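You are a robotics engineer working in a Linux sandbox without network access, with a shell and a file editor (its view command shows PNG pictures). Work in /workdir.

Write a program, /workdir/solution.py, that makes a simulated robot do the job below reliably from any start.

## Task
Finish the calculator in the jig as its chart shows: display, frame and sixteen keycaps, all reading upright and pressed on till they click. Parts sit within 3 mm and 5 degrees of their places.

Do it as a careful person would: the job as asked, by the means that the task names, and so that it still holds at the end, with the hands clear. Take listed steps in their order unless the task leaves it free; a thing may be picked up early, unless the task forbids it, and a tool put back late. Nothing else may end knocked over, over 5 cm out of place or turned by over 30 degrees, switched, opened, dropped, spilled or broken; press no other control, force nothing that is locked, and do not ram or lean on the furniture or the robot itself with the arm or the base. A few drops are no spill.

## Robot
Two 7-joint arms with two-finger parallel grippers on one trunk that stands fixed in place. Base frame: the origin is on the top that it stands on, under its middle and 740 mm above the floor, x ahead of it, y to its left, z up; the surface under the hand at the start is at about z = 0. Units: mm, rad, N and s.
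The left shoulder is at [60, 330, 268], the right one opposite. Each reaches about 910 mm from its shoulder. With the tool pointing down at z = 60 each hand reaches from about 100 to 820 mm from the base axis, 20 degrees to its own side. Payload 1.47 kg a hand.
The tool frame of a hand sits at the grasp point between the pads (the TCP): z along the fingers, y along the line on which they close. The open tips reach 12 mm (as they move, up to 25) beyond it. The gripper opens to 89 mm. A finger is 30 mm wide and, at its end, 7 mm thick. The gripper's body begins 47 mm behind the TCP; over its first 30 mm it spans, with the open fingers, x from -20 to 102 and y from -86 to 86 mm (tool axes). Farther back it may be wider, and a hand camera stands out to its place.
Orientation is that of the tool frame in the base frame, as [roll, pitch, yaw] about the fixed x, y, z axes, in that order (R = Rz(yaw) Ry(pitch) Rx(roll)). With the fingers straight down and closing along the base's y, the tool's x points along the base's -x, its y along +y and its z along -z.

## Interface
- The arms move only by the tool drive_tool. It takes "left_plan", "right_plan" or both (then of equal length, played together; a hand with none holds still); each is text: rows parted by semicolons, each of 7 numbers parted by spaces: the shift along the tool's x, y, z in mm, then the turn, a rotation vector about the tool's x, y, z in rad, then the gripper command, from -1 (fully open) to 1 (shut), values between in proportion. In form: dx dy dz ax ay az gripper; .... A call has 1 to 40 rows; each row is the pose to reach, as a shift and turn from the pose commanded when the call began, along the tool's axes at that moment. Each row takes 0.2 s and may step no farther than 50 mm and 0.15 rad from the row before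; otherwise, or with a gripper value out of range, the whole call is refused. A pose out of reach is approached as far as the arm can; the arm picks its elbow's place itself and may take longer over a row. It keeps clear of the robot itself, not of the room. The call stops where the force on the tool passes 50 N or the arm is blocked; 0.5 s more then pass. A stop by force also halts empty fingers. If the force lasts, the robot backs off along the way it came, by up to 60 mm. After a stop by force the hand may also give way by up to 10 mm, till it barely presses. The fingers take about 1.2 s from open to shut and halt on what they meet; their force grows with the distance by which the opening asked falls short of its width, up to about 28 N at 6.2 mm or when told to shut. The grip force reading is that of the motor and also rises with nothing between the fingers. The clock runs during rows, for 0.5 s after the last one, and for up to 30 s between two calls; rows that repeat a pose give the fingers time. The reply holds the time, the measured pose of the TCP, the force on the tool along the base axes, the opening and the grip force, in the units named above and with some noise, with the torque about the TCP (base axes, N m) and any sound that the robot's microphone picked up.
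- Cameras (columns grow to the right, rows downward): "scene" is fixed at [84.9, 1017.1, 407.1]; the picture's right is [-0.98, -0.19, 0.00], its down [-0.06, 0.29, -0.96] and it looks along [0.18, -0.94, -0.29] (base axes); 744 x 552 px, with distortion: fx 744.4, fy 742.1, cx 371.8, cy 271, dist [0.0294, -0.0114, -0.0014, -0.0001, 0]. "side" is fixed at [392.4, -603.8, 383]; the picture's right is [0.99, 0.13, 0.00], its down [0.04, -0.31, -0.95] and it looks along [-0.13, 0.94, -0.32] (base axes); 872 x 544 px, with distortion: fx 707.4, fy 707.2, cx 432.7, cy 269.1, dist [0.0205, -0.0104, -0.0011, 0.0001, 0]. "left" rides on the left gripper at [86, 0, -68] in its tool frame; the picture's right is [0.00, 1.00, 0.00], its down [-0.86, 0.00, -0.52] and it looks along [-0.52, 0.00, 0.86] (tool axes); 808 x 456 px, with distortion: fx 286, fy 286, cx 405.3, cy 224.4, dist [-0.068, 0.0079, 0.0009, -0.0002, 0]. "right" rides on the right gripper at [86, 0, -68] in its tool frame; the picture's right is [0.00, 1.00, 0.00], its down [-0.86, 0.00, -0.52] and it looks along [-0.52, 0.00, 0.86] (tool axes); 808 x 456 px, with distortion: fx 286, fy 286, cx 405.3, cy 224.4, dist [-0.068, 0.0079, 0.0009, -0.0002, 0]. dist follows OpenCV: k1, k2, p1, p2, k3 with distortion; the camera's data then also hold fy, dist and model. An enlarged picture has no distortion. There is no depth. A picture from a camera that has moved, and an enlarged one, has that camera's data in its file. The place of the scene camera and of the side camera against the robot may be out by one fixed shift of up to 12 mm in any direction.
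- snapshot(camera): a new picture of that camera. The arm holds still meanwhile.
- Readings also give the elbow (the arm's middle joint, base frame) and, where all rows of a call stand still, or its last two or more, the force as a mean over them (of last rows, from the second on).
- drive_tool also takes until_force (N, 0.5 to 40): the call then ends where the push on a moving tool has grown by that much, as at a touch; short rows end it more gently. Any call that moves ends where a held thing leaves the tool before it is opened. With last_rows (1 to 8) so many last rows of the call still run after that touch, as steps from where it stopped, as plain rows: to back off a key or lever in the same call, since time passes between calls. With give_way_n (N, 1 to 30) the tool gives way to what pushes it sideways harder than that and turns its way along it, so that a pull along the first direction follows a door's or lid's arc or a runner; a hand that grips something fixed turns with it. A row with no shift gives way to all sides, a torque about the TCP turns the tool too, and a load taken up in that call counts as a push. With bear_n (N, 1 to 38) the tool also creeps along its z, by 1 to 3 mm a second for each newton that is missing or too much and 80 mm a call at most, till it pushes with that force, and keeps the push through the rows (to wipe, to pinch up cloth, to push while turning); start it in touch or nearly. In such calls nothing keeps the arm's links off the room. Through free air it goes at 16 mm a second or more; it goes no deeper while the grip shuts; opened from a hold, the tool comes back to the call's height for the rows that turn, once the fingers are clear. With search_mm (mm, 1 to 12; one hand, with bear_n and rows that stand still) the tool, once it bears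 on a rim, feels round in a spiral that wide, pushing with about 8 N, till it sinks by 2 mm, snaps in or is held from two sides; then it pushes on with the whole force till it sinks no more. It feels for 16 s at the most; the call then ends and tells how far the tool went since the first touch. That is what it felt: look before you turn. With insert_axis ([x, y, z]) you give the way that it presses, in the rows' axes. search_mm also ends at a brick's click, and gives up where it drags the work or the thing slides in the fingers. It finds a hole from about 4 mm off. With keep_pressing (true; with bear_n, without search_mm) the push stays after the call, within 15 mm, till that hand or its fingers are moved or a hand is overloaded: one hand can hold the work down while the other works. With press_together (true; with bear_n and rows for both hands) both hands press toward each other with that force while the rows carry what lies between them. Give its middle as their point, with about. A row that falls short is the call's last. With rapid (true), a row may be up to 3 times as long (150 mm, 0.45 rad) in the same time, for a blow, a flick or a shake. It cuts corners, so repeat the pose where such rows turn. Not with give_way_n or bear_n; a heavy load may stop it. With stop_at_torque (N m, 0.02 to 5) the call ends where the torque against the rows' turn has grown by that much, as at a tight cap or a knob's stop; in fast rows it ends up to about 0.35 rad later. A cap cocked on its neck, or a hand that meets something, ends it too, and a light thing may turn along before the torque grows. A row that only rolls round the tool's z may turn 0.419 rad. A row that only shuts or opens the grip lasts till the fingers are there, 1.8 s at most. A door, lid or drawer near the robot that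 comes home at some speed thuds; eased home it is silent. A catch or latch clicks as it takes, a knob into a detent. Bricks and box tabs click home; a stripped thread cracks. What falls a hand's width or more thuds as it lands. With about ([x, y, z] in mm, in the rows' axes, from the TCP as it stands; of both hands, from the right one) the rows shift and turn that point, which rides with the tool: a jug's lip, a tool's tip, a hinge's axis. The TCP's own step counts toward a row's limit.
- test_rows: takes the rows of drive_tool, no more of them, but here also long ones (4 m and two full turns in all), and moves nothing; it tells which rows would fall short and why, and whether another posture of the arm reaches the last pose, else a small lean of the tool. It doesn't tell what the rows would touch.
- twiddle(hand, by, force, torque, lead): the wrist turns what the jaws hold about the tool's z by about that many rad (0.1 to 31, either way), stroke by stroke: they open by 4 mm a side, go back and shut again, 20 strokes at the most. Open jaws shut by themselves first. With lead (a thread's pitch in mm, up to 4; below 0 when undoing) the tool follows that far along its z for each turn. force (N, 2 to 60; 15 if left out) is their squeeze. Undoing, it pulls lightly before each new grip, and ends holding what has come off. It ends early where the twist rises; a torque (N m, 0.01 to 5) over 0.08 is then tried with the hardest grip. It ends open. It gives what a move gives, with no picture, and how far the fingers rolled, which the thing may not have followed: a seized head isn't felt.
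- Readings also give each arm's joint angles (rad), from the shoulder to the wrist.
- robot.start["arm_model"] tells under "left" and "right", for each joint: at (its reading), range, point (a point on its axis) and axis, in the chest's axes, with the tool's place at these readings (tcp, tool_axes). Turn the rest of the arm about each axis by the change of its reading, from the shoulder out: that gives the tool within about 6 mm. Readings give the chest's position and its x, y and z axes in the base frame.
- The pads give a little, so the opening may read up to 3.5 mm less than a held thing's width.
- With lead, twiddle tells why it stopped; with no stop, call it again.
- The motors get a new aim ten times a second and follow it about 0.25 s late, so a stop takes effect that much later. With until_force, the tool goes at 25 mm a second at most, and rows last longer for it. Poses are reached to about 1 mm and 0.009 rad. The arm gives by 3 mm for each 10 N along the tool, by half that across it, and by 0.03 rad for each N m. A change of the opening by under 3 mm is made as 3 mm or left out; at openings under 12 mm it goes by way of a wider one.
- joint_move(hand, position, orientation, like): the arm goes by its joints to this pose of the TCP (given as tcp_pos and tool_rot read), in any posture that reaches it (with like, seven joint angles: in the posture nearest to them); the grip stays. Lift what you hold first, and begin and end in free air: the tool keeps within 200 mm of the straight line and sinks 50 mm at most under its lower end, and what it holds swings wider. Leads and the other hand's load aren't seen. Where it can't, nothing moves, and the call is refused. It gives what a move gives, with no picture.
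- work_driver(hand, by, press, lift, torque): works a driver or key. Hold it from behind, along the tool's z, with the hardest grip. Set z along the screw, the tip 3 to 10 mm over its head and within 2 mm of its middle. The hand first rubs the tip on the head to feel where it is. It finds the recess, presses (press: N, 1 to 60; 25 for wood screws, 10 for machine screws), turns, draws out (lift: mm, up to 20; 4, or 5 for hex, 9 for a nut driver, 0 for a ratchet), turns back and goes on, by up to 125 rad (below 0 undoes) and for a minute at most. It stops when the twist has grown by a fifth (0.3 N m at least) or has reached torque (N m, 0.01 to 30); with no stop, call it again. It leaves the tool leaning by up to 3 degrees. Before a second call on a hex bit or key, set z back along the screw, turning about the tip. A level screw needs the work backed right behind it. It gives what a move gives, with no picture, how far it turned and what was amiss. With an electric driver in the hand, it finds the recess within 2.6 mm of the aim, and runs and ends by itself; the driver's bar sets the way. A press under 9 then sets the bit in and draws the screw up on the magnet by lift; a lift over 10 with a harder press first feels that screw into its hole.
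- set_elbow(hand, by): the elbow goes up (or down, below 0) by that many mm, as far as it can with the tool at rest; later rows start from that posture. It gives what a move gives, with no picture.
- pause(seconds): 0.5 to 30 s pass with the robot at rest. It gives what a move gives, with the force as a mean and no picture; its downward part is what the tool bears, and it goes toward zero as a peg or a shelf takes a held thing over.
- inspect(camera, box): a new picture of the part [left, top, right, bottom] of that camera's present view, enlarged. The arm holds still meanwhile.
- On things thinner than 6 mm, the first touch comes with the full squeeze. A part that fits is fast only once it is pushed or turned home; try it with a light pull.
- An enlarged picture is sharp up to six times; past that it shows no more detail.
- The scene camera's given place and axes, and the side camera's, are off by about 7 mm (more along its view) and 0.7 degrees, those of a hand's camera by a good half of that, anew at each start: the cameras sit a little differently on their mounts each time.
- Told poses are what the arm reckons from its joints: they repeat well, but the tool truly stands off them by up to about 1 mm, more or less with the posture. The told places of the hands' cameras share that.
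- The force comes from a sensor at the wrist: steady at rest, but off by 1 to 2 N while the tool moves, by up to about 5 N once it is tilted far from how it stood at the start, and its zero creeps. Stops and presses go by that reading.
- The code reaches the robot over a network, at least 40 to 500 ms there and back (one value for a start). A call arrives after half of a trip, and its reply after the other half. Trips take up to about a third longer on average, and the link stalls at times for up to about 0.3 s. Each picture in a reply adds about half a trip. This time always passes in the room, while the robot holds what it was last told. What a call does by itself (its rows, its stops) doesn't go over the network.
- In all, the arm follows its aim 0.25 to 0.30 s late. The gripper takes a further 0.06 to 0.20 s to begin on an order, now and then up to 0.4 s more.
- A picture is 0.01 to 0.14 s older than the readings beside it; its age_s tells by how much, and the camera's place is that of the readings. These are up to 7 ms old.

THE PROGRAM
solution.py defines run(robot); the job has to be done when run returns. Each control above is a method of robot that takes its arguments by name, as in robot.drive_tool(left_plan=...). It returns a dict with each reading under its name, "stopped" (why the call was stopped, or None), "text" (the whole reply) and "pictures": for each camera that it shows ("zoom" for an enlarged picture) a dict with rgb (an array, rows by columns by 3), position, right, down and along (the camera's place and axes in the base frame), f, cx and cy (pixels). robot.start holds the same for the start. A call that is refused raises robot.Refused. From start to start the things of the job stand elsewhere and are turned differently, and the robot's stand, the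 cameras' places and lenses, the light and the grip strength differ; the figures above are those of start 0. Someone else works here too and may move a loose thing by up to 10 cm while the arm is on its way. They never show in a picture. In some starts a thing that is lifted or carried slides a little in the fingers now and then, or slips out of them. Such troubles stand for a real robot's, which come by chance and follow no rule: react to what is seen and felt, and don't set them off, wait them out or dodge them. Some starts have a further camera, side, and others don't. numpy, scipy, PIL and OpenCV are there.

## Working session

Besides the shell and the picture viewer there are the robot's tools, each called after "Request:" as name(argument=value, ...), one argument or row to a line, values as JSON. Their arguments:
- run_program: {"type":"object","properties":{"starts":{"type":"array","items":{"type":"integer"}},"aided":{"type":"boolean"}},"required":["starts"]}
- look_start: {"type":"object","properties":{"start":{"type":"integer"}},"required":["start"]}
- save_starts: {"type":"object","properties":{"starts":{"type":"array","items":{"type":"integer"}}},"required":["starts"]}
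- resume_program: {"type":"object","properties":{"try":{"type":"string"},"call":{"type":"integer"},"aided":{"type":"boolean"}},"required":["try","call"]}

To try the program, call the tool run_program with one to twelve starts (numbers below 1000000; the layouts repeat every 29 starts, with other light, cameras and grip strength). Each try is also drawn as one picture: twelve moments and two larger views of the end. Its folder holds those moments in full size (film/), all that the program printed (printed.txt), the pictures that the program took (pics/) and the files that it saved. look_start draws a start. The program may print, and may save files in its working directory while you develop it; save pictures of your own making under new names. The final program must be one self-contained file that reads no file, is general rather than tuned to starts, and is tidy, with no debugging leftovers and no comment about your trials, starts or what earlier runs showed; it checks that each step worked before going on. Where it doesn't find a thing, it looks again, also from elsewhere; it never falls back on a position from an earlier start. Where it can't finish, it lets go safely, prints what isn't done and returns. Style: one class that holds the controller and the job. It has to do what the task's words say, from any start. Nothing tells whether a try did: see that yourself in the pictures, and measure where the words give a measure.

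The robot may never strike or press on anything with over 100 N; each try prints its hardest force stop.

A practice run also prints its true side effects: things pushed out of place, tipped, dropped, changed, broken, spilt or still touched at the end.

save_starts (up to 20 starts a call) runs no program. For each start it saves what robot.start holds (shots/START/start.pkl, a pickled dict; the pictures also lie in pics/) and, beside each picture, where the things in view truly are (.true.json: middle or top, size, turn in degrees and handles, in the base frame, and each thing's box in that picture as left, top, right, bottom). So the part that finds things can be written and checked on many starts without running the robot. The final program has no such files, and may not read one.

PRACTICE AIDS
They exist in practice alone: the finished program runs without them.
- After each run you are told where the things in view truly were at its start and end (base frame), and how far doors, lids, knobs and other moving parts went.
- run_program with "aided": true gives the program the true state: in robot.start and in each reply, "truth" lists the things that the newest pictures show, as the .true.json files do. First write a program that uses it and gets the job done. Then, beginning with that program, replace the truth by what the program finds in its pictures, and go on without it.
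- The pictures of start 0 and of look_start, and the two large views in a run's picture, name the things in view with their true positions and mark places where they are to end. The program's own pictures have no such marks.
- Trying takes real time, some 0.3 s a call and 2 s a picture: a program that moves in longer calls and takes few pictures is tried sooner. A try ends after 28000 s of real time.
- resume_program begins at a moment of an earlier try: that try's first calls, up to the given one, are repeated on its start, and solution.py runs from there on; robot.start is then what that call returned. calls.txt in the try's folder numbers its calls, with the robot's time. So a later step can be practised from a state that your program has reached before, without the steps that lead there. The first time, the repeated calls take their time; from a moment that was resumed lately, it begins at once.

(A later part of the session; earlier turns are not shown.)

```bash
cd /workdir && sed -n 1,330p dev/vision.py
```

```text
"""Finishes the calculator kit: display, frame and sixteen keycaps."""

from functools import cache
from itertools import combinations, product
from types import SimpleNamespace

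import cv2
import numpy as np
from scipy.ndimage import map_coordinates
from scipy.optimize import least_squares
from scipy.spatial import cKDTree
from scipy.spatial.transform import Rotation

PI = np.pi
UP = np.array([0.0, 0.0, 1.0])

# The kit. Board axes: origin under the keypad's middle, x toward the display, y to the left.
# A part's pose is that of the middle of its top face, with x the way its print reads up.
KEYPAD = "789/456x123-C0=+"
STEMS = np.array([[(1.5 - row) * 29, (1.5 - col) * 28, 27.8] for row in range(4) for col in range(4)])
SIZE = {"display": (32, 100, 11), "frame": (44, 112, 14), **dict.fromkeys(KEYPAD, (19, 19, 13))}
SEAT = {"display": (99.5, 0, 32), "frame": (99.5, 0, 35),
        **{key: (x, y, 38) for key, (x, y, _) in zip(KEYPAD, STEMS)}}
FRAME_SOLID = [((side * 19.5, 0, -7), (2.5, 56, 7)) for side in (-1, 1)] + [
    ((0, side * 53.5, -7), (22, 2.5, 7)) for side in (-1, 1)] + [
    ((side * 17.75, 0, -1), (4.25, 56, 1)) for side in (-1, 1)] + [
    ((0, side * 51, -1), (22, 5, 1)) for side in (-1, 1)]
JIG = ((-77, -81, -10), (141, 81, 22))
NEXT_BENCH = ((-110, -500, -10), (180, -292, 20))
CHART_HALF_WIDTH = 214
CORNERS = np.array(list(product((-0.5, 0.5), repeat=3)))
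EDGES = np.array([(a, b) for a in range(8) for b in range(a) if a ^ b in (1, 2, 4)])

# The print of each key: stroke width and strokes, as "right,up" in mm from its middle.
GLYPHS = {
    "7": (1.5, "-2.5,5.5 2.6,5.4 0.2,0.9 -0.7,-1.1 -0.9,-2.7"),
    "8": (1.4, "-1.2,1.5 -2.6,3.7 -1.7,5.4 0.7,5.7 2.3,4.3 1.2,1.7 -1.2,1.7 -2.7,-0.2 "
               "-2.2,-2.2 -0.2,-2.9 1.9,-2.2 2.5,-0.2 0.9,1.8"),
    "9": (1.5, "2.4,1.5 -1,0.7 -2.5,1.8 -2.5,4.6 -0.4,5.7 1.7,4.9 2.4,1 1.5,-2 -0.6,-2.8 -2.3,-1.9"),
    "/": (1.8, "-3.4,2.1 3,2.1 | -0.3,5.3 -0.3,5.1 | -0.3,-0.9 -0.2,-1.1"),
    "4": (1.4, "1.6,-2.8 1.6,5.6 0.5,5.3 -3.2,-0.6 3,-0.8"),
    "5": (1.5, "2.1,5.7 -2.1,5.6 -2.4,1.8 0.8,2.4 2.5,1 2.1,-1.9 -0.4,-2.9 -2.5,-1.6"),
    "6": (1.5, "-2.6,1.3 0.6,2.1 2.3,1 2.1,-1.8 0.1,-2.8 -1.9,-1.9 -2.7,1.5 -1.9,4.8 0.2,5.7 1.9,4.8"),
    "x": (1.7, "-2.7,4.7 2.7,-0.6 | 2.7,4.7 -2.7,-0.6"),
    "1": (1.6, "-2.2,4.5 0.4,5.6 0.3,-2.7 | -2.2,-2.7 2.7,-2.7"),
    "2": (1.5, "-2.5,4.3 -0.8,5.7 1.8,5.1 2.2,2.8 -2,-1.3 -2.7,-2.6 2.4,-2.7"),
    "3": (1.5, "-2.5,4.4 -0.6,5.7 1.9,5 2,2.8 -0.2,1.5 2.3,0.2 2.1,-2.1 -0.7,-2.8 -2.7,-1.4"),
    "-": (2.3, "-2.5,1.4 2.6,1.4"),
    "C": (1.5, "3.1,3.9 1.3,5.1 -1.5,4.8 -3,3 -2.9,-0.4 -1.3,-2 1.4,-2.2 3.1,-0.9"),
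    "0": (1.6, "-0.5,5.6 -2,4.7 -2.6,1.1 -1.9,-2 0,-2.8 1.7,-1.9 2.3,1.1 1.9,4.5 0.7,5.5"),
    "=": (1.4, "-2.4,3.9 2.4,3.9 | -2.4,0.6 2.4,0.6"),
    "+": (1.8, "-3,2 3,2 | 0,5.1 0,-1.1"),
}
BAR = (0.9, "-5.5,-6.42 5.5,-6.42")

# The robot: the axis of each arm, round posts as (axis, radius, height), and the bracket between them.
ARM_AXIS = {"left": np.array([60.0, 330.0]), "right": np.array([60.0, -330.0])}
POSTS = [(axis, radius, height) for axis in ARM_AXIS.values() for radius, height in ((64, 13), (52, 300))] + [
    (np.zeros(2), 58, 85)]
BRACKET = ((-130, -40, 70), (75, 40, 125))
MOST_TWIST = 2.95


def wrap(angle):
    return (angle + PI) % (2 * PI) - PI


def spin(x=0.0, y=0.0, z=0.0):
    """The rotation matrix of a rotation vector."""
    return cv2.Rodrigues(np.array([x, y, z], float))[0]


def rigid(position, rotation=np.eye(3)):
    pose = np.eye(4)
    pose[:3, :3], pose[:3, 3] = rotation, position
    return pose


def level(x, y, z, yaw=0.0):
    return rigid((x, y, z), spin(z=yaw))


def offset(change):
    """The pose of a shift and a rotation vector."""
    return rigid(change[:3], spin(*change[3:]))


def change_of(pose):
    return np.r_[pose[:3, 3], Rotation.from_matrix(pose[:3, :3]).as_rotvec()]


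def between(start, goal, step):
    """Poses on the straight way to the goal, none farther from the last than step mm or a row's turn."""
    change = change_of(np.linalg.inv(start) @ goal)
    rows = int(max(np.linalg.norm(change[:3]) / step, np.linalg.norm(change[3:]) / 0.13)) + 1
    return [start @ offset(change * row / rows) for row in range(1, rows + 1)]


def carry(pose, points):
    return np.asarray(points, float) @ pose[:3, :3].T + pose[:3, 3]


def yaw_of(pose):
    return np.arctan2(pose[1, 0], pose[0, 0])


def camera_view(picture, mount, balance):
    """A picture with its camera's data, corrected for the camera's seat and colour cast."""
    axes = np.stack([picture["right"], picture["down"], picture["along"]], 1)
    return SimpleNamespace(
        rgb=cv2.GaussianBlur((picture["rgb"] * balance).astype(np.float32), (0, 0), 0.7),
        pose=rigid(picture["position"], axes) @ offset(mount),
        focal=np.array([picture["f"], picture.get("fy", picture["f"])]),
        centre=np.array([picture["cx"], picture["cy"]]), dist=picture.get("dist"))


def project(view, points):
    seen = (points - view.pose[:3, 3]) @ view.pose[:3, :3]
    flat = seen[..., :2] / np.maximum(seen[..., 2:], 1.0)
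    if view.dist is not None:
        k1, k2, p1, p2, k3 = view.dist
        x, y = flat[..., 0], flat[..., 1]
        r = x * x + y * y
        flat = np.stack([x * k + 2 * p1 * x * y + p2 * (r + 2 * x * x),
                         y * k + p1 * (r + 2 * y * y) + 2 * p2 * x * y], -1)
    return view.centre + view.focal * flat


def colours(view, points):
    """The picture's colours at a grid or list of points; black outside the picture."""
    pixels = project(view, points).astype(np.float32)
    rgb = cv2.remap(view.rgb, pixels.reshape(len(points), -1, 2), None, cv2.INTER_LINEAR)
    return rgb.reshape(points.shape)


def grey(rgb):
    return (rgb[..., 0] + rgb[..., 1] + rgb[..., 2]) / 765


def red(rgb):
    r, g, b = rgb[..., 0], rgb[..., 1], rgb[..., 2]
    return np.clip((r - np.maximum(g, b) - 2 * np.maximum(g - b, 0)) / (r + 20), 0, 1)


def teal(rgb):
    r, g, b = rgb[..., 0], rgb[..., 1], rgb[..., 2]
    return np.clip((np.minimum(g, b) - r - 0.5 * np.maximum(abs(g - b) - 0.15 * g, 0)) / (g + 4), 0.08, 0.3)


def plane(low, high, step, z=0.0):
    x, y = np.meshgrid(*(np.arange(a, b + step / 2, step) for a, b in zip(low, high)), indexing="ij")
    return np.stack([x, y, np.full_like(x, z)], -1)


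def pattern(points, values, tone, levelled=True):
    """What a tone is to read at points of a part, up to brightness, contrast and, if levelled, even shading."""
    flat = points.reshape(-1, 3)
    shading = np.linalg.qr(np.c_[np.ones(len(flat)), flat[:, :2 * levelled]])[0]
    made = SimpleNamespace(points=points, tone=tone, shading=shading)
    made.values = normalised(made, values)
    return made


def normalised(pat, values):
    values = values.ravel() - pat.shading @ (pat.shading.T @ values.ravel())
    return values / np.sqrt(values @ values + 1e-5 * len(values))


def edges(values, faint):
    """A grid's fine detail at even contrast, which shade and glare hardly change."""
    detail = values - cv2.GaussianBlur(values, (0, 0), 4)
    return detail / np.sqrt(cv2.GaussianBlur(detail * detail, (0, 0), 6) + faint ** 2)


def print_edges(rgb):
    return edges(grey(rgb), 0.035)


def screen_edges(rgb):
    return edges(grey(rgb) + (rgb[..., 1] - rgb[..., 2]) / 128, 0.03)


def soft(inside, blur):
    return 0.5 + 0.5 * np.tanh(inside / (2 * blur))


def patch(points, x_range, half_y, blur):
    x, y = points[..., 0], points[..., 1]
    return soft(np.minimum(np.minimum(x - x_range[0], x_range[1] - x), half_y - abs(y)), blur)


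def ink(points, width, strokes):
    spots = np.stack([-points[..., 1], points[..., 0]], -1)
    away = np.full(points.shape[:-1], np.inf)
    for stroke in strokes.split("|"):
        corners = np.array([corner.split(",") for corner in stroke.split()], float)
        for a, b in zip(corners, corners[1:]):
            along = np.clip((spots - a) @ (b - a) / ((b - a) @ (b - a)), 0, 1)
            away = np.minimum(away, np.linalg.norm(spots - a - along[..., None] * (b - a), axis=-1))
    return soft(width / 2 - away, 0.22)


def shadow(points, solid, eye, blur):
    """Which points of a grid lie in the outline of a solid made of boxes, seen from eye."""
    rays = points - eye + 1e-6
    hit = np.zeros(points.shape[:-1], bool)
    for middle, half in solid:
        a, b = (np.subtract(middle, half) - eye) / rays, (np.add(middle, half) - eye) / rays
        hit |= np.minimum(a, b).max(-1) < np.maximum(a, b).min(-1)
    return cv2.GaussianBlur(hit.astype(float), (0, 0), blur)


def make_patterns():
    face = plane((-8, -8), (8, 8), 0.4)
    made = {key: pattern(face, (-1 if key.isdigit() else 1) * (ink(face, *GLYPHS[key]) + ink(face, *BAR)), grey)
            for key in KEYPAD}
    made["socket"] = pattern(face, -patch(face, (-3, 3), 3, 0.3), grey)
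    strip = plane((-2.2, -8.4), (2.2, 8.4), 0.2)
    made["bar"] = pattern(strip, ink(strip - (6.42, 0, 0), *BAR), grey)
    face = plane((-14.7, -48.3), (14.7, 48.3), 0.7)
    screen = patch(face, (-7.7, 11.5), 44, 0.3) + 0.4 * patch(face, (-12.2, -8.3), 9, 0.3)
    made["display"] = pattern(face, screen, grey)
    made["screen"] = pattern(face, edges(0.4 * screen, 0.03), screen_edges)
    face = plane((-28, -62), (28, 62), 1.0)
    made["frame"] = pattern(face, shadow(face, FRAME_SOLID, 1e4 * UP, 2), teal)
    face = plane((-58, -56), (58, 56), 1.0)
    away = np.linalg.norm(face[:, :, None, :2] - STEMS[:, :2], axis=-1).min(-1)
    made["keypad"] = pattern(face, soft(3.5 - away, 0.8), red)
    face = plane((-5, -250), (5, 250), 1.0)
    made["chart"] = pattern(face, patch(face, (0, 50), CHART_HALF_WIDTH, 0.8), grey, False)
    return made


PATTERNS = make_patterns()
SIDES = np.array([plane((-0.48, -0.48), (0.48, 0.48), 0.04, side) for side in (-0.5, 0.5)])


def looks_of(name, view, pose):
    """The pattern of a part at about this pose; the frame's is its outline from this camera."""
    if name != "frame":
        return PATTERNS["screen" if name == "display" else name]
    eye = carry(np.linalg.inv(pose), view.pose[:3, 3])
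    face = plane((-35, -70), (35, 70), 0.35)
    inside = shadow(face, FRAME_SOLID, eye, 1.2)
    near = abs(cv2.GaussianBlur(inside, (0, 0), 7) - 0.5) < 0.42
    return pattern(face[::2, ::2][near[::2, ::2]], inside[::2, ::2][near[::2, ::2]], teal)


def likeness(name, view, pose):
    """The pattern of a part's top as this picture shows it."""
    x, y, _ = SIZE[name]
    step, tone = (0.2, print_edges) if name in KEYPAD else (0.4, screen_edges)
    face = plane((1.5 - x / 2, 1.5 - y / 2), (x / 2 - 1.5, y / 2 - 1.5), step)
    return pattern(face, tone(colours(view, carry(pose, face))), tone)


def reading(view, pat, pose):
    return normalised(pat, pat.tone(colours(view, carry(pose, pat.points))))


def match(view, pat, pose):
    return reading(view, pat, pose) @ pat.values


def fit(view, pat, pose, free=(0, 1, 5)):
    """Refines a pose along the free ones of its own shifts and turns; gives the match and the pose."""
    axes, points = np.eye(6)[list(free)], pat.points.reshape(-1, 3)[::37]
    still, *moved = (project(view, carry(pose @ offset(axis / 1000), points)).ravel() for axis in (np.zeros(6), *axes))
    mixes, sizes, _ = np.linalg.svd(moved - still, full_matrices=False)
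    steps = 0.2 * np.linalg.norm(moved[0] - still) * (mixes / sizes).T @ axes
    for _ in range(25):
        here = reading(view, pat, pose)
        slopes = np.stack([reading(view, pat, pose @ offset(step)) - reading(view, pat, pose @ offset(-step))
                           for step in steps], 1) / 2
        change = np.linalg.lstsq(slopes, pat.values / max(here @ pat.values, 0.4) - here, rcond=None)[0]
        pose = pose @ offset(change / max(1.0, abs(change).max() / 6) @ steps)
        if abs(change).max() < 0.1:
            break
    return match(view, pat, pose), pose


def scan(view, pat, low, high, z, yaws, step, least, either_sign=False):
    """Level poses within a rectangle at height z where a pattern shows, the best first."""
    points = pat.points.reshape(-1, 3)
    reach = int(np.ceil(np.linalg.norm(points, axis=1).max() / step))
    grid = plane(np.subtract(low, reach * step), np.add(high, reach * step), step, z)
    image = pat.tone(colours(view, grid)).astype(np.float32)
    best, best_yaw = np.zeros((2, *image.shape), np.float32)
    for yaw in yaws:
        cells = tuple(np.rint(points @ spin(z=yaw).T / step).astype(int)[:, :2].T + reach)
        kernel, weight = np.zeros((2, 2 * reach + 1, 2 * reach + 1), np.float32)
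        np.add.at(kernel, cells, pat.values / np.sqrt(len(pat.values)))
        np.add.at(weight, cells, 1 / len(pat.values))
        spread = cv2.filter2D(image * image, -1, weight) - cv2.filter2D(image, -1, weight) ** 2
        score = cv2.filter2D(image, -1, kernel) / np.sqrt(np.maximum(spread, 0) + 2e-4)
        score = abs(score) if either_sign else score
        best_yaw[score > best] = yaw
        best = np.maximum(best, score)
    best, best_yaw, grid = (array[reach:-reach, reach:-reach] for array in (best, best_yaw, grid))
    peaks = (best > least) & (best == cv2.dilate(best, np.ones((reach | 1, reach | 1), np.uint8)))
    order = np.argsort(-best[peaks])
    return [level(*spot, yaw) for spot, yaw in zip(grid[peaks][order], best_yaw[peaks][order])]


def read_keys(view, low, high):
    """The poses of the keys that lie print up on the table within a rectangle, by name."""
    prints = np.array([PATTERNS[key].values for key in KEYPAD])
    found = []
    for bar in scan(view, PATTERNS["bar"], low, high, SIZE["0"][2], np.arange(0, PI, PI / 24), 0.6, 0.5, True):
        for pose in (bar @ level(6.42, 0, 0), bar @ level(-6.42, 0, 0, PI)):
            for least in (0.5, 0.7):
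                scores = prints @ reading(view, PATTERNS["0"], pose)
                if scores.max() < least:
                    break
                key = KEYPAD[scores.argmax()]
                score, pose = fit(view, PATTERNS[key], pose)
            else:
                found.append((score, key, pose))
    keys = {}
    for score, key, pose in sorted(found, key=lambda entry: -entry[0]):
        apart = all(np.linalg.norm(pose[:2, 3] - other[:2, 3]) > 15 for other in keys.values())
        if score > 0.8 and apart and key not in keys:
            keys[key] = pose
    return keys


def label_contrast(view, pose):
    """How much lettering shows where the display has its label, under the screen."""
    return abs(np.diff(grey(colours(view, carry(pose, plane((-12, -9), (-8.5, 9), 0.25)))), axis=1)).mean()
```

```bash
cd /workdir && sed -n 330,580p dev/vision.py
```

```text
    return abs(np.diff(grey(colours(view, carry(pose, plane((-12, -9), (-8.5, 9), 0.25)))), axis=1)).mean()


def read_long_part(view, name, low, high):
    """The pose of the display or the frame, by name, if it lies on the table within a rectangle."""
    best, found = 0.76, {}
    for rough in scan(view, PATTERNS[name], low, high, SIZE[name][2], np.arange(0, PI, PI / 36), 1.5, 0.4)[:4]:
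        pat = looks_of(name, view, rough)
        pose = max((rough @ level(x, y, 0) for x in range(-8, 9, 2) for y in range(-8, 9, 2)),
                   key=lambda moved: match(view, pat, moved))
        for _ in range(2):
            score, pose = fit(view, looks_of(name, view, pose), pose)
        if name == "display":
            pose = max((pose, pose @ level(3.8, 0, 0, PI)), key=lambda turned: label_contrast(view, turned))
            score, pose = fit(view, looks_of(name, view, pose), pose)
        if score > best:
            best, found = score, {name: pose}
    return found


def read_parts(view, name, low, high):
    return read_keys(view, low, high) if name in KEYPAD else read_long_part(view, name, low, high)


def stem_spot(view, point):
    """Where the red stem near this point stands by the picture, or None."""
    for _ in range(3):
        grid = plane(point[:2] - 7, point[:2] + 7, 0.25, point[2])
        weight = np.clip((red(colours(view, grid)) - 0.2) / 0.2, 0, 1)
        if not 15 < weight.sum() / 16 < 90:
            return None
        point = (grid * weight[..., None]).sum((0, 1)) / weight.sum()
    return point


def edge_map(view, blur):
    """At each pixel the edge's direction as a complex number of twice its angle, and up to 1 long."""
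    image = np.sqrt(np.maximum(view.rgb, 0))
    slope = cv2.Sobel(image, cv2.CV_32F, 1, 0) + 1j * cv2.Sobel(image, cv2.CV_32F, 0, 1)
    turns = (slope ** 2).sum(-1) / ((abs(slope) ** 2).sum(-1) + 3)
    both = cv2.GaussianBlur(np.dstack([turns.real, turns.imag]).astype(np.float32), (0, 0), blur)
    both[[0, -1]] = both[:, [0, -1]] = 0
    return both.view(np.complex64)[..., 0]


def outline_match(views, maps, size, middles, turns):
    """How well the visible edges of boxes with these middles and rotations lie on edges in the views."""
    corners = middles[:, None] + (CORNERS * (np.array(size) - 0.4)) @ turns.transpose(0, 2, 1)
    along = np.linspace(0.12, 0.88, 6, dtype=np.float32)
    total = 0
    for view, edge in zip(views, maps):
        eye = np.einsum("nj,njk->nk", view.pose[:3, 3] - middles, turns) / size
        shown = (eye[:, None] * CORNERS[EDGES].sum(1)).max(-1) > 0.5
        pixels = project(view, corners).astype(np.float32).view(np.complex64)[..., 0]
        start, run = pixels[:, EDGES[:, 0]], pixels[:, EDGES[:, 1]] - pixels[:, EDGES[:, 0]]
        spots = start[..., None] + run[..., None] * along + (0.5 + 0.5j)
        found = edge[np.clip(spots.imag.astype(int), 0, edge.shape[0] - 1),
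                     np.clip(spots.real.astype(int), 0, edge.shape[1] - 1)].mean(-1)
        length = abs(run) + 1e-3
        total = total - (shown * (found * run.conj() ** 2).real / length).sum(1) / (shown * length).sum(1)
    return total / len(views)


def key_colour(name, rgb):
    r, g, b = np.moveaxis(rgb, -1, 0)
    if name.isdigit():
        light = rgb.min(-1)
        return light / np.percentile(light, 99)
    return np.clip(2 * (r - b if name == "C" else b - r) / (r + b + 20), 0, 1) * (g > 0.3 * r)


def scale_at(view, point):
    """Pixels to the mm."""
    return view.focal[0] / np.linalg.norm(point - view.pose[:3, 3])


def colour_match(views, name, spots):
    """How much a key's colour shows around each spot in all the views."""
    total = 0
    for view in views:
        scale = scale_at(view, spots.mean(0))
        tone = cv2.dilate(key_colour(name, view.rgb).astype(np.float32), np.ones((int(2 * scale) | 1,) * 2))
        total = total + map_coordinates(cv2.GaussianBlur(tone, (0, 0), 3.5 * scale), project(view, spots).T[::-1], order=0)
    return total / len(views)


def rough_boxes(views, name, spots, rng, count=40000):
    """Many guesses at a fallen part's middle and rotation, near those spots where its looks show."""
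    if name in KEYPAD:
        best = spots[np.argsort(-colour_match(views, name, spots))[:600]]
        return rng.choice(best, count) + rng.normal(0, 1, (count, 3)), Rotation.random(count, rng).as_matrix()
    seen = [pose @ level(0, 0, -SIZE[name][2] / 2) for view in views for z in (14, 28, 42) for pose in scan(
        view, PATTERNS[name], spots.min(0)[:2], spots.max(0)[:2], z, np.arange(0, PI, PI / 30), 2.5, 0.25)[:2]]
    poses = rng.choice(np.array(seen + [rigid(spots.mean(0))]), count)
    leans = Rotation.from_rotvec(rng.normal(0, (0.17, 0.2, 0.06), (count, 3))).as_matrix()
    return poses[:, :3, 3] + rng.normal(0, 3.5, (count, 3)), poses[:, :3, :3] @ leans


def find_box(views, name, spots, others):
    """The match and the middle's pose of the box of a part's size that fits the views best, apart from the others."""
    size, rng = SIZE[name], np.random.default_rng(0)
    taken = cKDTree(np.vstack([others, 1e4 * UP]))
    middles, turns = rough_boxes(views, name, spots[taken.query(spots)[0] > 11], rng)
    levers = np.maximum(np.roll(size, 1), np.roll(size, 2)) / 2

    def rated(middles, turns):
        return outline_match(views, maps, size, middles, turns) * (taken.query(middles)[0] > 11)

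    for blur, kept, tries, rounds in ((1.6, 500, 8, 10), (0.9, 120, 12, 10), (0.4, 30, 24, 14)):
        maps = [edge_map(view, blur * scale_at(view, spots.mean(0))) for view in views]
        scores = rated(middles, turns)
        best = np.argsort(-scores)[:kept]
        scores, middles, turns = scores[best], middles[best], turns[best]
        for stride in np.geomspace(blur, blur / 3, rounds):
            shifts, swings = rng.normal(0, stride, (2, kept * tries, 3))
            moved = np.repeat(middles, tries, 0) + shifts
            turned = np.repeat(turns, tries, 0) @ Rotation.from_rotvec(swings / levers).as_matrix()
            new = rated(moved, turned)
            pick = new.reshape(kept, tries).argmax(1) + tries * np.arange(kept)
            better = new[pick] > scores
            scores[better], middles[better], turns[better] = (array[pick[better]] for array in (new, moved, turned))
    return scores.max(), rigid(middles[scores.argmax()], turns[scores.argmax()])


def face_match(views, pat, pose):
    """The best match of a pattern on a face among the views that see the face."""
    best = 0.0
    for view in views:
        eye = carry(np.linalg.inv(pose), view.pose[:3, 3])
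        if eye[2] > 0.15 * np.linalg.norm(eye):
            shifts = plane((-1.6, -1.6), (1.6, 1.6), 0.8).reshape(-1, 3)
            best = max(best, *(match(view, pat, pose @ rigid(shift)) for shift in shifts))
    return best


def top_of(views, name, box):
    """The pose of a found box's top face; a key's is the face with the print, across from its socket."""
    rise, over = level(0, 0, SIZE[name][2] / 2), rigid((0, 0, 0), spin(x=PI))
    faces = [box @ rise, box @ over @ rise]
    if name not in KEYPAD:
        return max(faces, key=lambda face: face[2, 3])
    printed = [max(face_match(views, PATTERNS[name], face @ level(0, 0, 0, quarter * PI / 2)) for quarter in range(4))
               - face_match(views, PATTERNS["socket"], face) for face in faces]
    return faces[np.argmax(printed)]


def tool_pose(position, heading, pitch=0.0):
    """Fingers down with the camera toward heading; a positive pitch raises the camera."""
    return rigid(position, spin(z=heading) @ np.diag([1.0, -1.0, -1.0]) @ spin(y=pitch))


def tip_reach(opening):
    return np.sqrt(55 ** 2 - (opening / 2 - 9) ** 2) - 30


def box_points(low, high, spacing):
    """Points over the surface of a box."""
    axes = [np.linspace(a, b, int(np.ceil((b - a) / spacing)) + 1) for a, b in zip(low, high)]
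    points = np.stack(np.meshgrid(*axes), -1).reshape(-1, 3)
    return points[((points == low) | (points == high)).any(1)]


@cache
def finger_points(opening):
    inner, tip = opening / 2, tip_reach(opening)
    finger = np.vstack([box_points((-15, inner, tip - 11), (15, inner + 7, tip), 4),
                        box_points((-15, inner, -15), (15, inner + 13, tip - 11), 10),
                        box_points((-18, inner, -45), (18, inner + 28, -15), 20)])
    return np.vstack([finger, finger * (1, -1, 1)])


@cache
def hand_points(opening):
    """The surface of the gripper, its camera and the wrist, in the tool's axes."""
    links = 55 + 0.35 * opening
    return np.vstack([finger_points(opening),
                      box_points((-20, -links, -75), (20, links, -45), 22),
                      box_points((-27, -52, -85), (27, 52, -45), 22),
                      box_points((-55, -52, -280), (40, 52, -85), 33),
                      box_points((66, -20, -90), (104, 20, -47), 20),
                      box_points((40, -15, -150), (80, 15, -90), 30)])


def block(pose, low, high):
    """An obstacle: a box between two corners in the axes of a pose."""
    return np.linalg.inv(pose @ rigid(np.add(low, high) / 2)), np.subtract(high, low) / 2


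def part_block(name, pose):
    x, y, z = SIZE[name]
    return block(pose, (-x / 2, -y / 2, -z), (x / 2, y / 2, 0))


def part_points(name, spacing=10):
    x, y, z = SIZE[name]
    return box_points((-x / 2, -y / 2, -z), (x / 2, y / 2, 0), spacing)


def middle_of(name, pose):
    return carry(pose, (0, 0, -SIZE[name][2] / 2))


def lies_flat(name, pose):
    return pose[2, 2] > 0.99 and abs(pose[2, 3] - SIZE[name][2]) < 2.5


def upper_face(name, pose, eased):
    """In a part's own axes, the pose of its face that looks most nearly up, with a share of its tilt taken off."""
    turns = [spin(x=quarter * PI / 2) for quarter in range(4)] + [spin(y=PI / 2), spin(y=-PI / 2)]
    turn = max(turns, key=lambda rotation: pose[2, :3] @ rotation[:, 2])
    turn, height = spin(*eased * np.cross(turn[:, 2], pose[2, :3])) @ turn, abs(turn[:, 2]) @ SIZE[name]
    return rigid((turn[:, 2] * height - UP * SIZE[name][2]) / 2, turn)


def make_grasp(name, face, turn, pitch, slide, bite, gap):
    """A part's pose in the tool when taken over a face at this turn, lean, shift along the pads and depth."""
    tips = face @ level(0, 0, -bite, turn) @ tool_pose((slide, 0, 0), 0, pitch)
    width = abs(tips[:3, 1]) @ SIZE[name]
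    return SimpleNamespace(name=name, width=width, opening=width + gap, looks=None,
                           pose=np.linalg.inv(tips @ rigid((0, 0, -tip_reach(width)))))


def pad_area(grasp):
    """How much of the part's sides the pads cover: the lesser of the two areas."""
    size, axis = SIZE[grasp.name], abs(grasp.pose[1, :3]).argmax()
    sides = np.roll(SIDES, axis + 1, -1) - UP / 2
    x, _, z = np.moveaxis(carry(grasp.pose, sides * size), -1, 0)
    return ((abs(x) < 15) & (z < tip_reach(grasp.width))).mean((1, 2)).min() * np.prod(size) / size[axis]


def release_lean(grasp):
    """The hand's pitch that brings a held part nearest to upright, and the tilt that is left."""
    x, _, z = grasp.pose[:3, 2]
    pitch = np.clip(np.arctan2(x, -z), -0.65, 0.9)
    return pitch, np.arccos(np.clip(x * np.sin(pitch) - z * np.cos(pitch), -1, 1))


def backed_off(tool, rise=35):
    return tool @ rigid((0, 0, rise / tool[2, 2]))


def clearance(points, blocks):
    """The least distance from the points to the blocks and to the robot's posts; below 0 inside."""
    least = np.inf
    for inverse, half in blocks:
        out = abs(inverse[:3, :3] @ points.T + inverse[:3, 3:]) - half[:, None]
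        least = min(least, (np.linalg.norm(np.maximum(out, 0), axis=0) + np.minimum(out.max(0), 0)).min())
    for axis, radius, height in POSTS:
        out = np.maximum(np.linalg.norm(points[:, :2] - axis, axis=1) - radius, points[:, 2] - height)
        least = min(least, out.min())
    return least
```

```bash
cd /workdir && sed -n 268,296p dev/job.py; grep -n " 6 \|G(6" runs/021_start7/log.txt | grep -v '\.\.' | cut -c1-220
```

```text
            self.note({part: pose for part, pose in one.items()
                       if part in other and np.linalg.norm(pose[:3, 3] - other[part][:3, 3]) < 2})
        if name in self.loose or len(views) < 2:
            return
        spots = np.vstack([plane(low, high, 2.5, z).reshape(-1, 3) for z in np.arange(7, 48, 2.5)])
        gap, height = self.off_jig(spots), spots[:, 2]
        spots = spots[np.where(gap > 12, height < 23, (height > 26) | (gap > 0))]
        known = {**self.loose, **{part: self.seat(part) for part in self.seated}}
        others = [middle_of(part, pose) for part, pose in known.items() if (part in KEYPAD) == (name in KEYPAD)]
        score, box = find_box(views, name, spots, np.reshape(others, (-1, 3)))
        if score > 0.6:
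            self.loose[name] = top_of(views, name, box)

    def locate(self, name):
        """Makes sure that a loose part's place is known, looking ever farther from where it was missed."""
        spot = self.missed.pop(name, None)
        if name not in self.loose and spot is not None:
            self.look_all_round(name, spot)
        for side in (1, -1):
            if name not in self.loose:
                self.survey(side)
        places = carry(self.board, plane((-130, -210), (150, 210), 140).reshape(-1, 3))
        for place in sorted(places, key=lambda at: np.linalg.norm(at - (self.board[:3, 3] if spot is None else spot))):
            if name not in self.loose:
                self.look_all_round(name, place)
        return name in self.loose

    def look_closely(self, grasp):
        """Measures a part on the table, and its neighbours, from just above; tells whether the grasp still suits."""
196:  274  299 plan_direct 6 -> G(6 w19.0 [-0.  -0.  17.5] r-0.00/-0.0) 
201:  282      grip True G(6 w19.0 [ 0.28  0.22 16.52] r-0.00/0.2) 0.934 true [ 0.6 -0.6 22.5] err [-0.3  0.8  0.5] tilt 0
203:  284  309 pick G(6 w19.0 [ 0.28  0.22 16.52] r-0.00/0.2) True -> True 
205:  288  314 look_at_held -> True G(6 w19.0 [ 0.24  0.15 16.6 ] r-0.00/0.2) 0.926 true [ 0.7  0.4 23.2] err [-0.5 -0.2 -0.1] tilt 0
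214:  294  319 install 6 -> True 
462:  503      STOPPED <[296.5 255.5  32.7] h-2.34 p0.35> stopped in row 6 (left hand): the force on the tool changed by as much as was asked; the commanded pose now li
1114:   check 1.6 6 0.95 [ 0.13 -0.75  0.09]
1125:   check 0 6 0.96 [ 0.21 -0.37  0.1 ]
1127:   check -1.6 6 0.96 [0.92 0.   0.09]
```

```bash
cd /workdir && sed -n 196,216p runs/021_start7/log.txt | cut -c1-260; grep -n "check" runs/021_start7/log.txt | head -30; ls runs/021_start7; ls runs/021_start7/pics | wc -l
```

```text
  274  299 plan_direct 6 -> G(6 w19.0 [-0.  -0.  17.5] r-0.00/-0.0) 
  278      ..drive 16  <[213.7 -16.8  65.6] h0.11 p-0.00> F [-0.2, 0.7, 0.1] w 30.1 q [ 0.7  0.   0.5  2.6 -0.   0.6  1.3] elb 561.1 
  279      ..drive 1  <[213.1 -17.2  45.1] h0.12 p0.01> F [-0.3, 0.6, 0.2] w 30.1 q [ 0.7  0.1  0.5  2.6 -0.1  0.5  1.3] elb 556.0 
  280      ..drive 3 {'until_force': 6} <[212.5 -16.7  29.4] h0.11 p-0.00> F [-0.2, 0.6, 0.3] w 30.1 q [ 0.7  0.1  0.4  2.6 -0.1  0.4  1.4] elb 552.0 
  282      ..drive 4  <[212.5 -16.6  29.5] h0.11 p-0.00> F [0.2, 0.5, 0.3] w 18.9 q [ 0.7  0.1  0.4  2.6 -0.1  0.4  1.4] elb 552.0 
  282      grip True G(6 w19.0 [ 0.28  0.22 16.52] r-0.00/0.2) 0.934 true [ 0.6 -0.6 22.5] err [-0.3  0.8  0.5] tilt 0
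  284      ..drive 3  <[212.8 -16.2  51.7] h0.11 p-0.00> F [-0.2, 0.6, -0.1] w 18.9 q [ 0.7  0.1  0.5  2.6 -0.   0.5  1.3] elb 558.0 
  284  309 pick G(6 w19.0 [ 0.28  0.22 16.52] r-0.00/0.2) True -> True 
  288      ..drive 16  <[273.4 105.7  83.2] h-1.56 p-0.00> F [0.1, 0.5, 0.0] w 18.9 q [ 0.7 -0.3  0.1  2.8  0.1  0.6 -0.8] elb 564.0 
  288  314 look_at_held -> True G(6 w19.0 [ 0.24  0.15 16.6 ] r-0.00/0.2) 0.926 true [ 0.7  0.4 23.2] err [-0.5 -0.2 -0.1] tilt 0
  288  314 take_aim -> <[273.5 105.8  54.6] h-1.57 p-0.00> [[0.3, -0.3]]
  289      ..drive 2  <[272.9 105.8  63.1] h-1.57 p-0.00> F [0.0, 0.4, -0.3] w 18.9 q [ 0.7 -0.2  0.1  2.8  0.   0.5 -0.8] elb 565.9 
  290      ..drive 3 {'bear_n': 12, 'insert_axis': [0.0019999986666669333, -0.001592649731182057, 0.9999967317307428]} <[273.4 105.8  55.1] h-1.57 p-0.00> F [-5.9, 6.3, 18.7] w 18.9 q [ 0.7 -0.2  0.1  2.8  0.   0.5 -0.8] elb 565.9 ['heard: snap']
  291      ..drive 1  <[273.4 105.8  55.1] h-1.57 p-0.00> F [1.0, 0.0, 2.2] w 18.9 q [ 0.7 -0.2  0.1  2.8  0.   0.5 -0.8] elb 565.9 
  291  317 bear_down 12 -0.3 -> None (array([273.4, 105.8,  55.1]), True)
  293      ..drive 2  <[272.6 106.2  55.6] h-1.57 p0.00> F [-0.8, 0.7, 4.8] w 22.0 q [ 0.7 -0.2  0.1  2.8  0.   0.5 -0.8] elb 565.9 ['heard: pop']
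  294      ..drive 3  <[273.1 106.4  84.1] h-1.57 p0.00> F [-0.4, 0.3, -0.4] w 22.0 q [ 0.7 -0.3  0.1  2.8  0.1  0.6 -0.8] elb 564.0 
  294  319 press_home -> True 
  294  319 install 6 -> True 
  294  320 plan_direct x -> G(x w19.0 [-0.  -0.  17.5] r-0.00/-0.0) 
  296      ..drive 6  <[248.7 -57.5  64.5] h-1.70 p-0.00> F [-0.1, 0.9, 0.1] w 30.1 q [ 0.8  0.2  0.3  2.4 -0.1  0.6 -0.5] elb 549.0 
1107:   check 1.6 3 0.93 [ 0.47 -0.37  0.  ]
1108:   check 1.6 x 0.94 [ 0.51 -0.39  0.  ]
1109:   check 1.6 2 0.94 [ 0.5  -0.35 -0.01]
1110:   check 1.6 = 0.88 [ 0.48 -0.3   0.01]
1111:   check 1.6 1 0.94 [ 0.5  -0.25  0.  ]
1112:   check 1.6 C 0.92 [ 0.53 -0.23 -0.01]
1113:   check 1.6 8 0.96 [ 0.52 -0.43 -0.  ]
1114:   check 1.6 6 0.95 [ 0.13 -0.75  0.09]
1115:   check 1.6 5 0.95 [ 0.48 -0.37 -0.01]
1116:   check 1.6 display 0.9 [ 0.56 -0.57  0.  ]
1117:   check 1.6 4 0.95 [ 0.5  -0.31  0.01]
1118:   check 1.6 9 0.96 [ 0.53 -0.54  0.  ]
1119:   check 1.6 7 0.97 [ 0.52 -0.29 -0.  ]
1120:   check 1.6 / 0.94 [ 0.53 -0.68  0.  ]
1121:   check 1.6 0 0.94 [ 0.48 -0.33  0.  ]
1122:   check 1.6 + 0.91 [ 0.44 -0.31  0.  ]
1123:   check 1.6 frame 0.9 [ 0.58 -0.1   0.  ]
1125:   check 0 6 0.96 [ 0.21 -0.37  0.1 ]
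1127:   check -1.6 6 0.96 [0.92 0.   0.09]
calls.txt
film
film.png
log.txt
pics
printed.txt
solution.py
268
```

```bash
cd /workdir && cat runs/*/log.txt | grep -o "heard: [a-z ,;]*" | sort | uniq -c; grep -l "pop" runs/*/log.txt; grep -h -B4 -A2 "pop" runs/*/log.txt | cut -c1-250
```

```text
      5 heard: pop
    264 heard: snap
      1 heard: snap, snap
      1 heard: thud
runs/015_start0/log.txt
runs/015_start3/log.txt
runs/015_start4/log.txt
runs/021_start7/log.txt
  448      ..drive 3 {'bear_n': 12, 'insert_axis': [0.004999979166692707, -0.007592485732235988, 0.9999586763305464]} <[294.6 184.   55.6] h-0.00 p-0.00> F [-7.3, 2.2, 20.0] w 19.2 q [ 0.6 -0.3 -0.   2.9 -0.   0.5  0.6] elb 563.8 
  448      ..drive 1  <[294.5 184.5  56.4] h-0.01 p-0.00> F [-1.6, -0.9, 4.9] w 19.2 q [ 0.6 -0.3 -0.   2.9  0.   0.5  0.5] elb 563.9 
  448  370 bear_down 12 -0.6 -> None (array([294.5, 184.5,  56.4]), False)
  450      ..drive 3 {'bear_n': 28, 'insert_axis': [0.003999989333341866, -0.008592479111997328, 0.9999550836852837]} <[294.6 183.9  55.6] h-0.01 p-0.01> F [-12.3, 2.6, 31.1] w 19.2 q [ 0.6 -0.3 -0.   2.9 -0.   0.5  0.5] elb 563.8 ['heard: snap']
  450      ..drive 1  <[294.6 184.5  56.4] h-0.01 p-0.00> F [-1.5, 0.3, 7.0] w 19.2 q [ 0.6 -0.3 -0.   2.9  0.   0.5  0.5] elb 564.0 ['heard: pop']
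  450  371 bear_down 28 -0.6 -> None (array([294.6, 184.5,  56.4]), True)
  450  371 press_home -> True 
--
  539      ..drive 19  <[293.8 126.8  83.5] h1.57 p0.01> F [-0.1, -0.1, -0.9] w 19.2 q [ 0.8 -0.3 -0.   2.8 -0.   0.6  2.3] elb 564.0 
  539  440 look_at_held -> True G(- w19.0 [ 0.03  0.1  16.59] r0.01/0.1) 0.957 true [ 1.  -0.  23.5] err [-1.1  0.1 -0.4] tilt 0
  540      ..drive 2  <[293.2 128.3  63.5] h1.57 p0.01> F [-0.1, 0.5, -0.7] w 19.2 q [ 0.7 -0.2 -0.   2.8 -0.   0.5  2.3] elb 566.0 
  541      ..drive 3 {'bear_n': 12, 'insert_axis': [-0.008999878500492074, -0.006592338834989995, 0.9999377696915247]} <[294.  126.9  55.3] h1.58 p0.01> F [-4.3, 3.7, 17.1] w 19.2 q [ 0.7 -0.2 -0.   2.8 -0.   0.5  2.3] elb 566.0 ['heard: snap']
  542      ..drive 1  <[293.9 127.   56.2] h1.58 p0.01> F [0.6, 0.6, 5.2] w 19.2 q [ 0.7 -0.2 -0.   2.8 -0.   0.5  2.3] elb 566.0 ['heard: pop']
  542  442 bear_down 12 -0.7 -> None (array([293.9, 127. ,  56.2]), True)
  542  442 press_home -> True 
--
  575      ..drive 3 {'bear_n': 12, 'insert_axis': [0.199649297874901, 0.0005807219091062549, 0.9798672464268432]} <[264.8 506.7  55.5] h-1.57 p-0.20> F [-1.7, 1.2, 5.1] w 18.8 q [ 0.5 -1.  -1.3  2.9 -1.4  1.2 -1.2] elb 432.1 
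  576      ..drive 1  <[264.6 506.7  55.7] h-1.57 p-0.20> F [0.7, 2.3, 0.2] w 18.8 q [ 0.5 -1.  -1.3  2.9 -1.4  1.2 -1.2] elb 431.8 
  576  373 bear_down 12 0.1 -> None (array([264.6, 506.7,  55.7]), False)
  577      ..drive 3 {'bear_n': 28, 'insert_axis': [0.20258799729986382, 0.0015596277645382184, 0.9792628201413891]} <[264.7 507.1  54.9] h-1.57 p-0.21> F [-10.5, -2.0, 27.5] w 18.8 q [ 0.5 -1.  -1.3  2.9 -1.4  1.1 -1.2] elb 432.0 ['heard: snap']
  578      ..drive 1  <[264.7 506.8  55.5] h-1.57 p-0.21> F [-0.1, 1.3, 4.6] w 18.8 q [ 0.5 -1.  -1.3  2.9 -1.4  1.1 -1.2] elb 433.0 ['heard: pop']
  578  375 bear_down 28 0.1 -> None (array([264.7, 506.8,  55.5]), True)
  578  375 press_home -> True 
--
  457      ..drive 3 {'bear_n': 12, 'insert_axis': [0.19082252441973235, 0.003526629389744314, 0.9816182185856311]} <[237.7 105.5  55.7] h-3.14 p-0.20> F [0.7, 1.9, 6.9] w 18.9 q [ 1.4 -0.3 -0.6  2.9 -0.8  0.5 -1.6] elb 558.9 ['stops so far: 1, the h
  458      ..drive 1  <[237.8 106.9  56. ] h-3.14 p-0.20> F [0.8, -1.0, 0.6] w 18.9 q [ 1.4 -0.3 -0.6  2.9 -0.8  0.5 -1.6] elb 558.1 ['stops so far: 1, the hardest at 50 N']
  458  327 bear_down 12 -0.2 -> None (array([237.8, 106.9,  56. ]), False)
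  460      ..drive 3 {'bear_n': 28, 'insert_axis': [0.19376653496242194, 0.00352455684975117, 0.9810413382868582]} <[238.  105.8  54.8] h-3.13 p-0.20> F [-2.9, 9.5, 30.0] w 18.9 q [ 1.4 -0.3 -0.6  2.9 -0.8  0.5 -1.6] elb 558.9 ['heard: snap', 'stops 
  460      ..drive 1  <[237.3 106.3  55.8] h-3.14 p-0.20> F [1.7, 0.2, 5.2] w 19.2 q [ 1.4 -0.3 -0.6  2.9 -0.8  0.5 -1.6] elb 559.0 ['heard: pop', 'stops so far: 1, the hardest at 50 N']
  460  329 bear_down 28 -0.2 -> None (array([237.3, 106.3,  55.8]), True)
  460  329 press_home -> True 
--
  289      ..drive 2  <[272.9 105.8  63.1] h-1.57 p-0.00> F [0.0, 0.4, -0.3] w 18.9 q [ 0.7 -0.2  0.1  2.8  0.   0.5 -0.8] elb 565.9 
  290      ..drive 3 {'bear_n': 12, 'insert_axis': [0.0019999986666669333, -0.001592649731182057, 0.9999967317307428]} <[273.4 105.8  55.1] h-1.57 p-0.00> F [-5.9, 6.3, 18.7] w 18.9 q [ 0.7 -0.2  0.1  2.8  0.   0.5 -0.8] elb 565.9 ['heard: snap']
  291      ..drive 1  <[273.4 105.8  55.1] h-1.57 p-0.00> F [1.0, 0.0, 2.2] w 18.9 q [ 0.7 -0.2  0.1  2.8  0.   0.5 -0.8] elb 565.9 
  291  317 bear_down 12 -0.3 -> None (array([273.4, 105.8,  55.1]), True)
  293      ..drive 2  <[272.6 106.2  55.6] h-1.57 p0.00> F [-0.8, 0.7, 4.8] w 22.0 q [ 0.7 -0.2  0.1  2.8  0.   0.5 -0.8] elb 565.9 ['heard: pop']
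  294      ..drive 3  <[273.1 106.4  84.1] h-1.57 p0.00> F [-0.4, 0.3, -0.4] w 22.0 q [ 0.7 -0.3  0.1  2.8  0.1  0.6 -0.8] elb 564.0 
  294  319 press_home -> True 
```

```bash
cd /workdir && cat runs/018_*/log.txt runs/021_*/log.txt | grep "bear_n': 12" | grep -o "F \[[^]]*\].*" | sed 's/q \[.*\] elb [0-9.]*//' | awk '{print}' | python3 -c "
import sys,re,numpy as np
R=[]
for l in sys.stdin:
    f=[float(x) for x in re.search(r'\[(.*?)\]',l).group(1).split(',')]
    R.append(f+['snap' in l])
R=np.array(R); print(len(R), R[:,3].mean())
s=np.hypot(R[:,0],R[:,1]); print(np.percentile(s,[10,50,75,90,95,99,100])); print(np.percentile(R[:,2],[0,10,50,75,90,95,99,100]))
"; cat runs/021_start7/printed.txt | tail -40 | cut -c1-250
```

```text
182 0.8626373626373627
[ 2.18236973  6.1260681   7.30152267  8.41848497  8.74456598  9.77901893
 11.23298714]
[ 1.7    7.01  15.65  17.575 18.99  19.5   20.366 21.8  ]
```

```bash
cd /workdir && ls runs/015_start0; tail -5 runs/015_start0/printed.txt | cut -c1-300; grep -n -A6 "pop" runs/015_start0/log.txt | cut -c1-230; grep -n "snap, snap" -B4 -A3 runs/*/log.txt | cut -c1-260
```

```text
calls.txt
film
film.png
log.txt
pics
printed.txt
solution.py
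299:  450      ..drive 1  <[294.6 184.5  56.4] h-0.01 p-0.00> F [-1.5, 0.3, 7.0] w 19.2 q [ 0.6 -0.3 -0.   2.9  0.   0.5  0.5] elb 564.0 ['heard: pop']
300-  450  371 bear_down 28 -0.6 -> None (array([294.6, 184.5,  56.4]), True)
301-  450  371 press_home -> True 
302-  452      ..drive 2  <[294.6 184.3  56.9] h-0.01 p-0.00> F [0.2, -0.6, 0.2] w 22.1 q [ 0.6 -0.3 -0.   2.9  0.   0.5  0.5] elb 562.9 
303-  453      ..drive 3  <[293.7 185.1  84.5] h-0.01 p-0.00> F [0.3, 0.2, -0.4] w 22.1 q [ 0.6 -0.4 -0.   2.9  0.   0.6  0.5] elb 557.0 
304-  453  372 install 2 -> True 
305-           ..test <[186.9 286.5  30.5] h-0.56 p0.00> left hand would fall short: row 8, 9 (row 8: joint 2, 4 at its end (1 is at the shoulder); short by 23.0 mm and 0.0 rad; another posture of the arm reaches the last pose)
--
415:  542      ..drive 1  <[293.9 127.   56.2] h1.58 p0.01> F [0.6, 0.6, 5.2] w 19.2 q [ 0.7 -0.2 -0.   2.8 -0.   0.5  2.3] elb 566.0 ['heard: pop']
416-  542  442 bear_down 12 -0.7 -> None (array([293.9, 127. ,  56.2]), True)
417-  542  442 press_home -> True 
418-  543      ..drive 2  <[293.8 127.2  56.2] h1.58 p0.01> F [0.0, 0.1, -0.6] w 22.1 q [ 0.7 -0.2 -0.   2.8 -0.   0.5  2.3] elb 565.9 
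419-  545      ..drive 3  <[293.5 127.6  84.4] h1.58 p0.01> F [0.2, 0.0, -0.7] w 22.1 q [ 0.7 -0.3 -0.   2.8 -0.   0.6  2.3] elb 563.9 
420-  545  443 install - -> True 
421-  545  444 plan_direct C -> G(C w19.0 [ 0.   0.  17.5] r0.00/0.0) 
runs/015_start4/log.txt-330-  486      ..drive 2  <[244.3  78.9  64.2] h0.01 p-0.01> F [-0.1, 0.3, 0.4] w 18.9 q [ 2.  -0.4 -1.2  2.8 -0.7  0.7  1.4] elb 542.0 ['stops so far: 1, the hardest at 50 N']
runs/015_start4/log.txt-331-  488      ..drive 3 {'bear_n': 12, 'insert_axis': [0.007999914666939735, -0.0004073333639261803, 0.9999679172077736]} <[244.5  78.   56.3] h0.00 p-0.01> F [-1.8, 3.0, 9.4] w 18.9 q [ 2.1 -0.4 -1.2  2.8 -0.6  0.6  1.4] elb 545.0 ['s
runs/015_start4/log.txt-332-  489      ..drive 1  <[244.4  78.1  56.6] h0.01 p-0.01> F [-0.3, 1.2, 1.8] w 18.9 q [ 2.1 -0.4 -1.2  2.8 -0.7  0.6  1.4] elb 544.9 ['stops so far: 1, the hardest at 50 N']
runs/015_start4/log.txt-333-  489  346 bear_down 12 0.4 -> None (array([244.4,  78.1,  56.6]), False)
runs/015_start4/log.txt:334:  490      ..drive 3 {'bear_n': 28, 'insert_axis': [0.007999914666939731, 0.0015926019518653128, 0.9999667319387903]} <[243.9  77.9  55.1] h0.01 p-0.01> F [-8.7, 9.4, 28.7] w 18.9 q [ 2.1 -0.4 -1.2  2.8 -0.6  0.6  1.4] elb 546.0 ['h
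runs/015_start4/log.txt-335-  491      ..drive 1  <[243.9  78.6  55.5] h0.01 p-0.01> F [-2.2, -0.7, 1.3] w 18.9 q [ 2.1 -0.4 -1.2  2.8 -0.6  0.6  1.4] elb 546.1 ['stops so far: 1, the hardest at 50 N']
runs/015_start4/log.txt-336-  491  348 bear_down 28 0.4 -> None (array([243.9,  78.6,  55.5]), True)
runs/015_start4/log.txt-337-  491  348 press_home -> True 
```

```bash
cd /workdir && sed -n 1,12p runs/021_start7/calls.txt | cut -c1-200; awk '$0 ~ /29[0-4]\./' runs/021_start7/calls.txt | cut -c1-200 | head -20
```

```text
1 1.3 s drive_tool
2 6.6 s drive_tool
3 7.7 s drive_tool
4 8.5 s drive_tool
5 12.2 s drive_tool
6 12.3 s snapshot
7 15.2 s drive_tool
8 15.3 s snapshot
9 18.0 s drive_tool
10 18.1 s inspect
11 21.1 s drive_tool
12 21.3 s inspect
205 290.5 s drive_tool
206 291.3 s drive_tool
207 292.9 s drive_tool
208 294.2 s drive_tool
209 294.5 s test_rows
210 294.6 s test_rows
```

```bash
cd /workdir && cat dev/x_reach.py | head -40; grep -E "calibrate|find_chart" runs/021_start7/log.txt | cut -c1-250; sed -n 1,30p runs/021_start7/log.txt | grep -v "\.\.drive" | cut -c1-200
```

```text
def _build(s):
    def q(): return '%s z%.0f %s'%(np.round(s.state['left_joint angles'],2)[:4],s.state['left_elbow'][2],s.tool()[:3,3].round())
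    s.hand='right'; s.glide(rigid((0, 0, max(0, 330 - s.tool()[2, 3]))) @ s.tool()); s.travel(tool_pose((300, -480, 340), 0.5)); s.hand='left'
    s.travel(tool_pose((300,200,250),0)); s.opening=30
    def at(r,b,z,tw=0,p=0): return tool_pose((60+r*np.cos(b),330+r*np.sin(b),z),b+tw,p)
    for b0,b,by in ((-1,-.9,-20),(-1.1,-0.3,-20),(-1.1,0.3,-20),(-1.1,0.9,-20),(-1.1,-.3,-40),(-1.1,0.3,-40),(0.9,-1.1,-20),(-1.1,0.3,0),(-1.1,-0.5,0)):
        s.travel(at(330,b0,120)); s.state.update(s.robot.set_elbow(hand='left',by=300)); a=q()
        s.travel(at(225,b,95)); c=q()
        if by: s.state.update(s.robot.set_elbow(hand='left',by=by))
        d=q()
        s.travel(at(175,b,95)); s.glide(at(175,b,70),5); e=q()
        print('CASE',b0,b,by,'\n   ',a,'|',c,'\n   ',d,'|',e,'miss %.1f'%np.linalg.norm(s.tool()[:3,3]-at(175,b,70)[:3,3]))
Assembler.run=_build
   37   40 calibrate -> None (array([258.41, 119.95]), np.float64(0.0005), array([-1.205,  0.186,  5.818,  0.001, -0.   ,  0.001]))
   45   46 find_chart -> None (array([224.2,   1.2]), np.float64(0.021))
   37   40 calibrate -> None (array([258.41, 119.95]), np.float64(0.0005), array([-1.205,  0.186,  5.818,  0.001, -0.   ,  0.001]))
   45   46 find_chart -> None (array([224.2,   1.2]), np.float64(0.021))
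   76  129 survey -1 -> None 
   76  131 plan_direct display -> G(display w32.0 [ 0.    0.   17.05] r0.00/0.0) 
   92      grip True G(display w32.0 [-0.09  0.16 17.03] r-0.00/0.0) 0.931 true [-0.3 -0.1 22.1] err [0.3 0.3 0.4] tilt 0
   94  141 pick G(display w32.0 [-0.09  0.16 17.03] r-0.00/0.0) True -> True 
```

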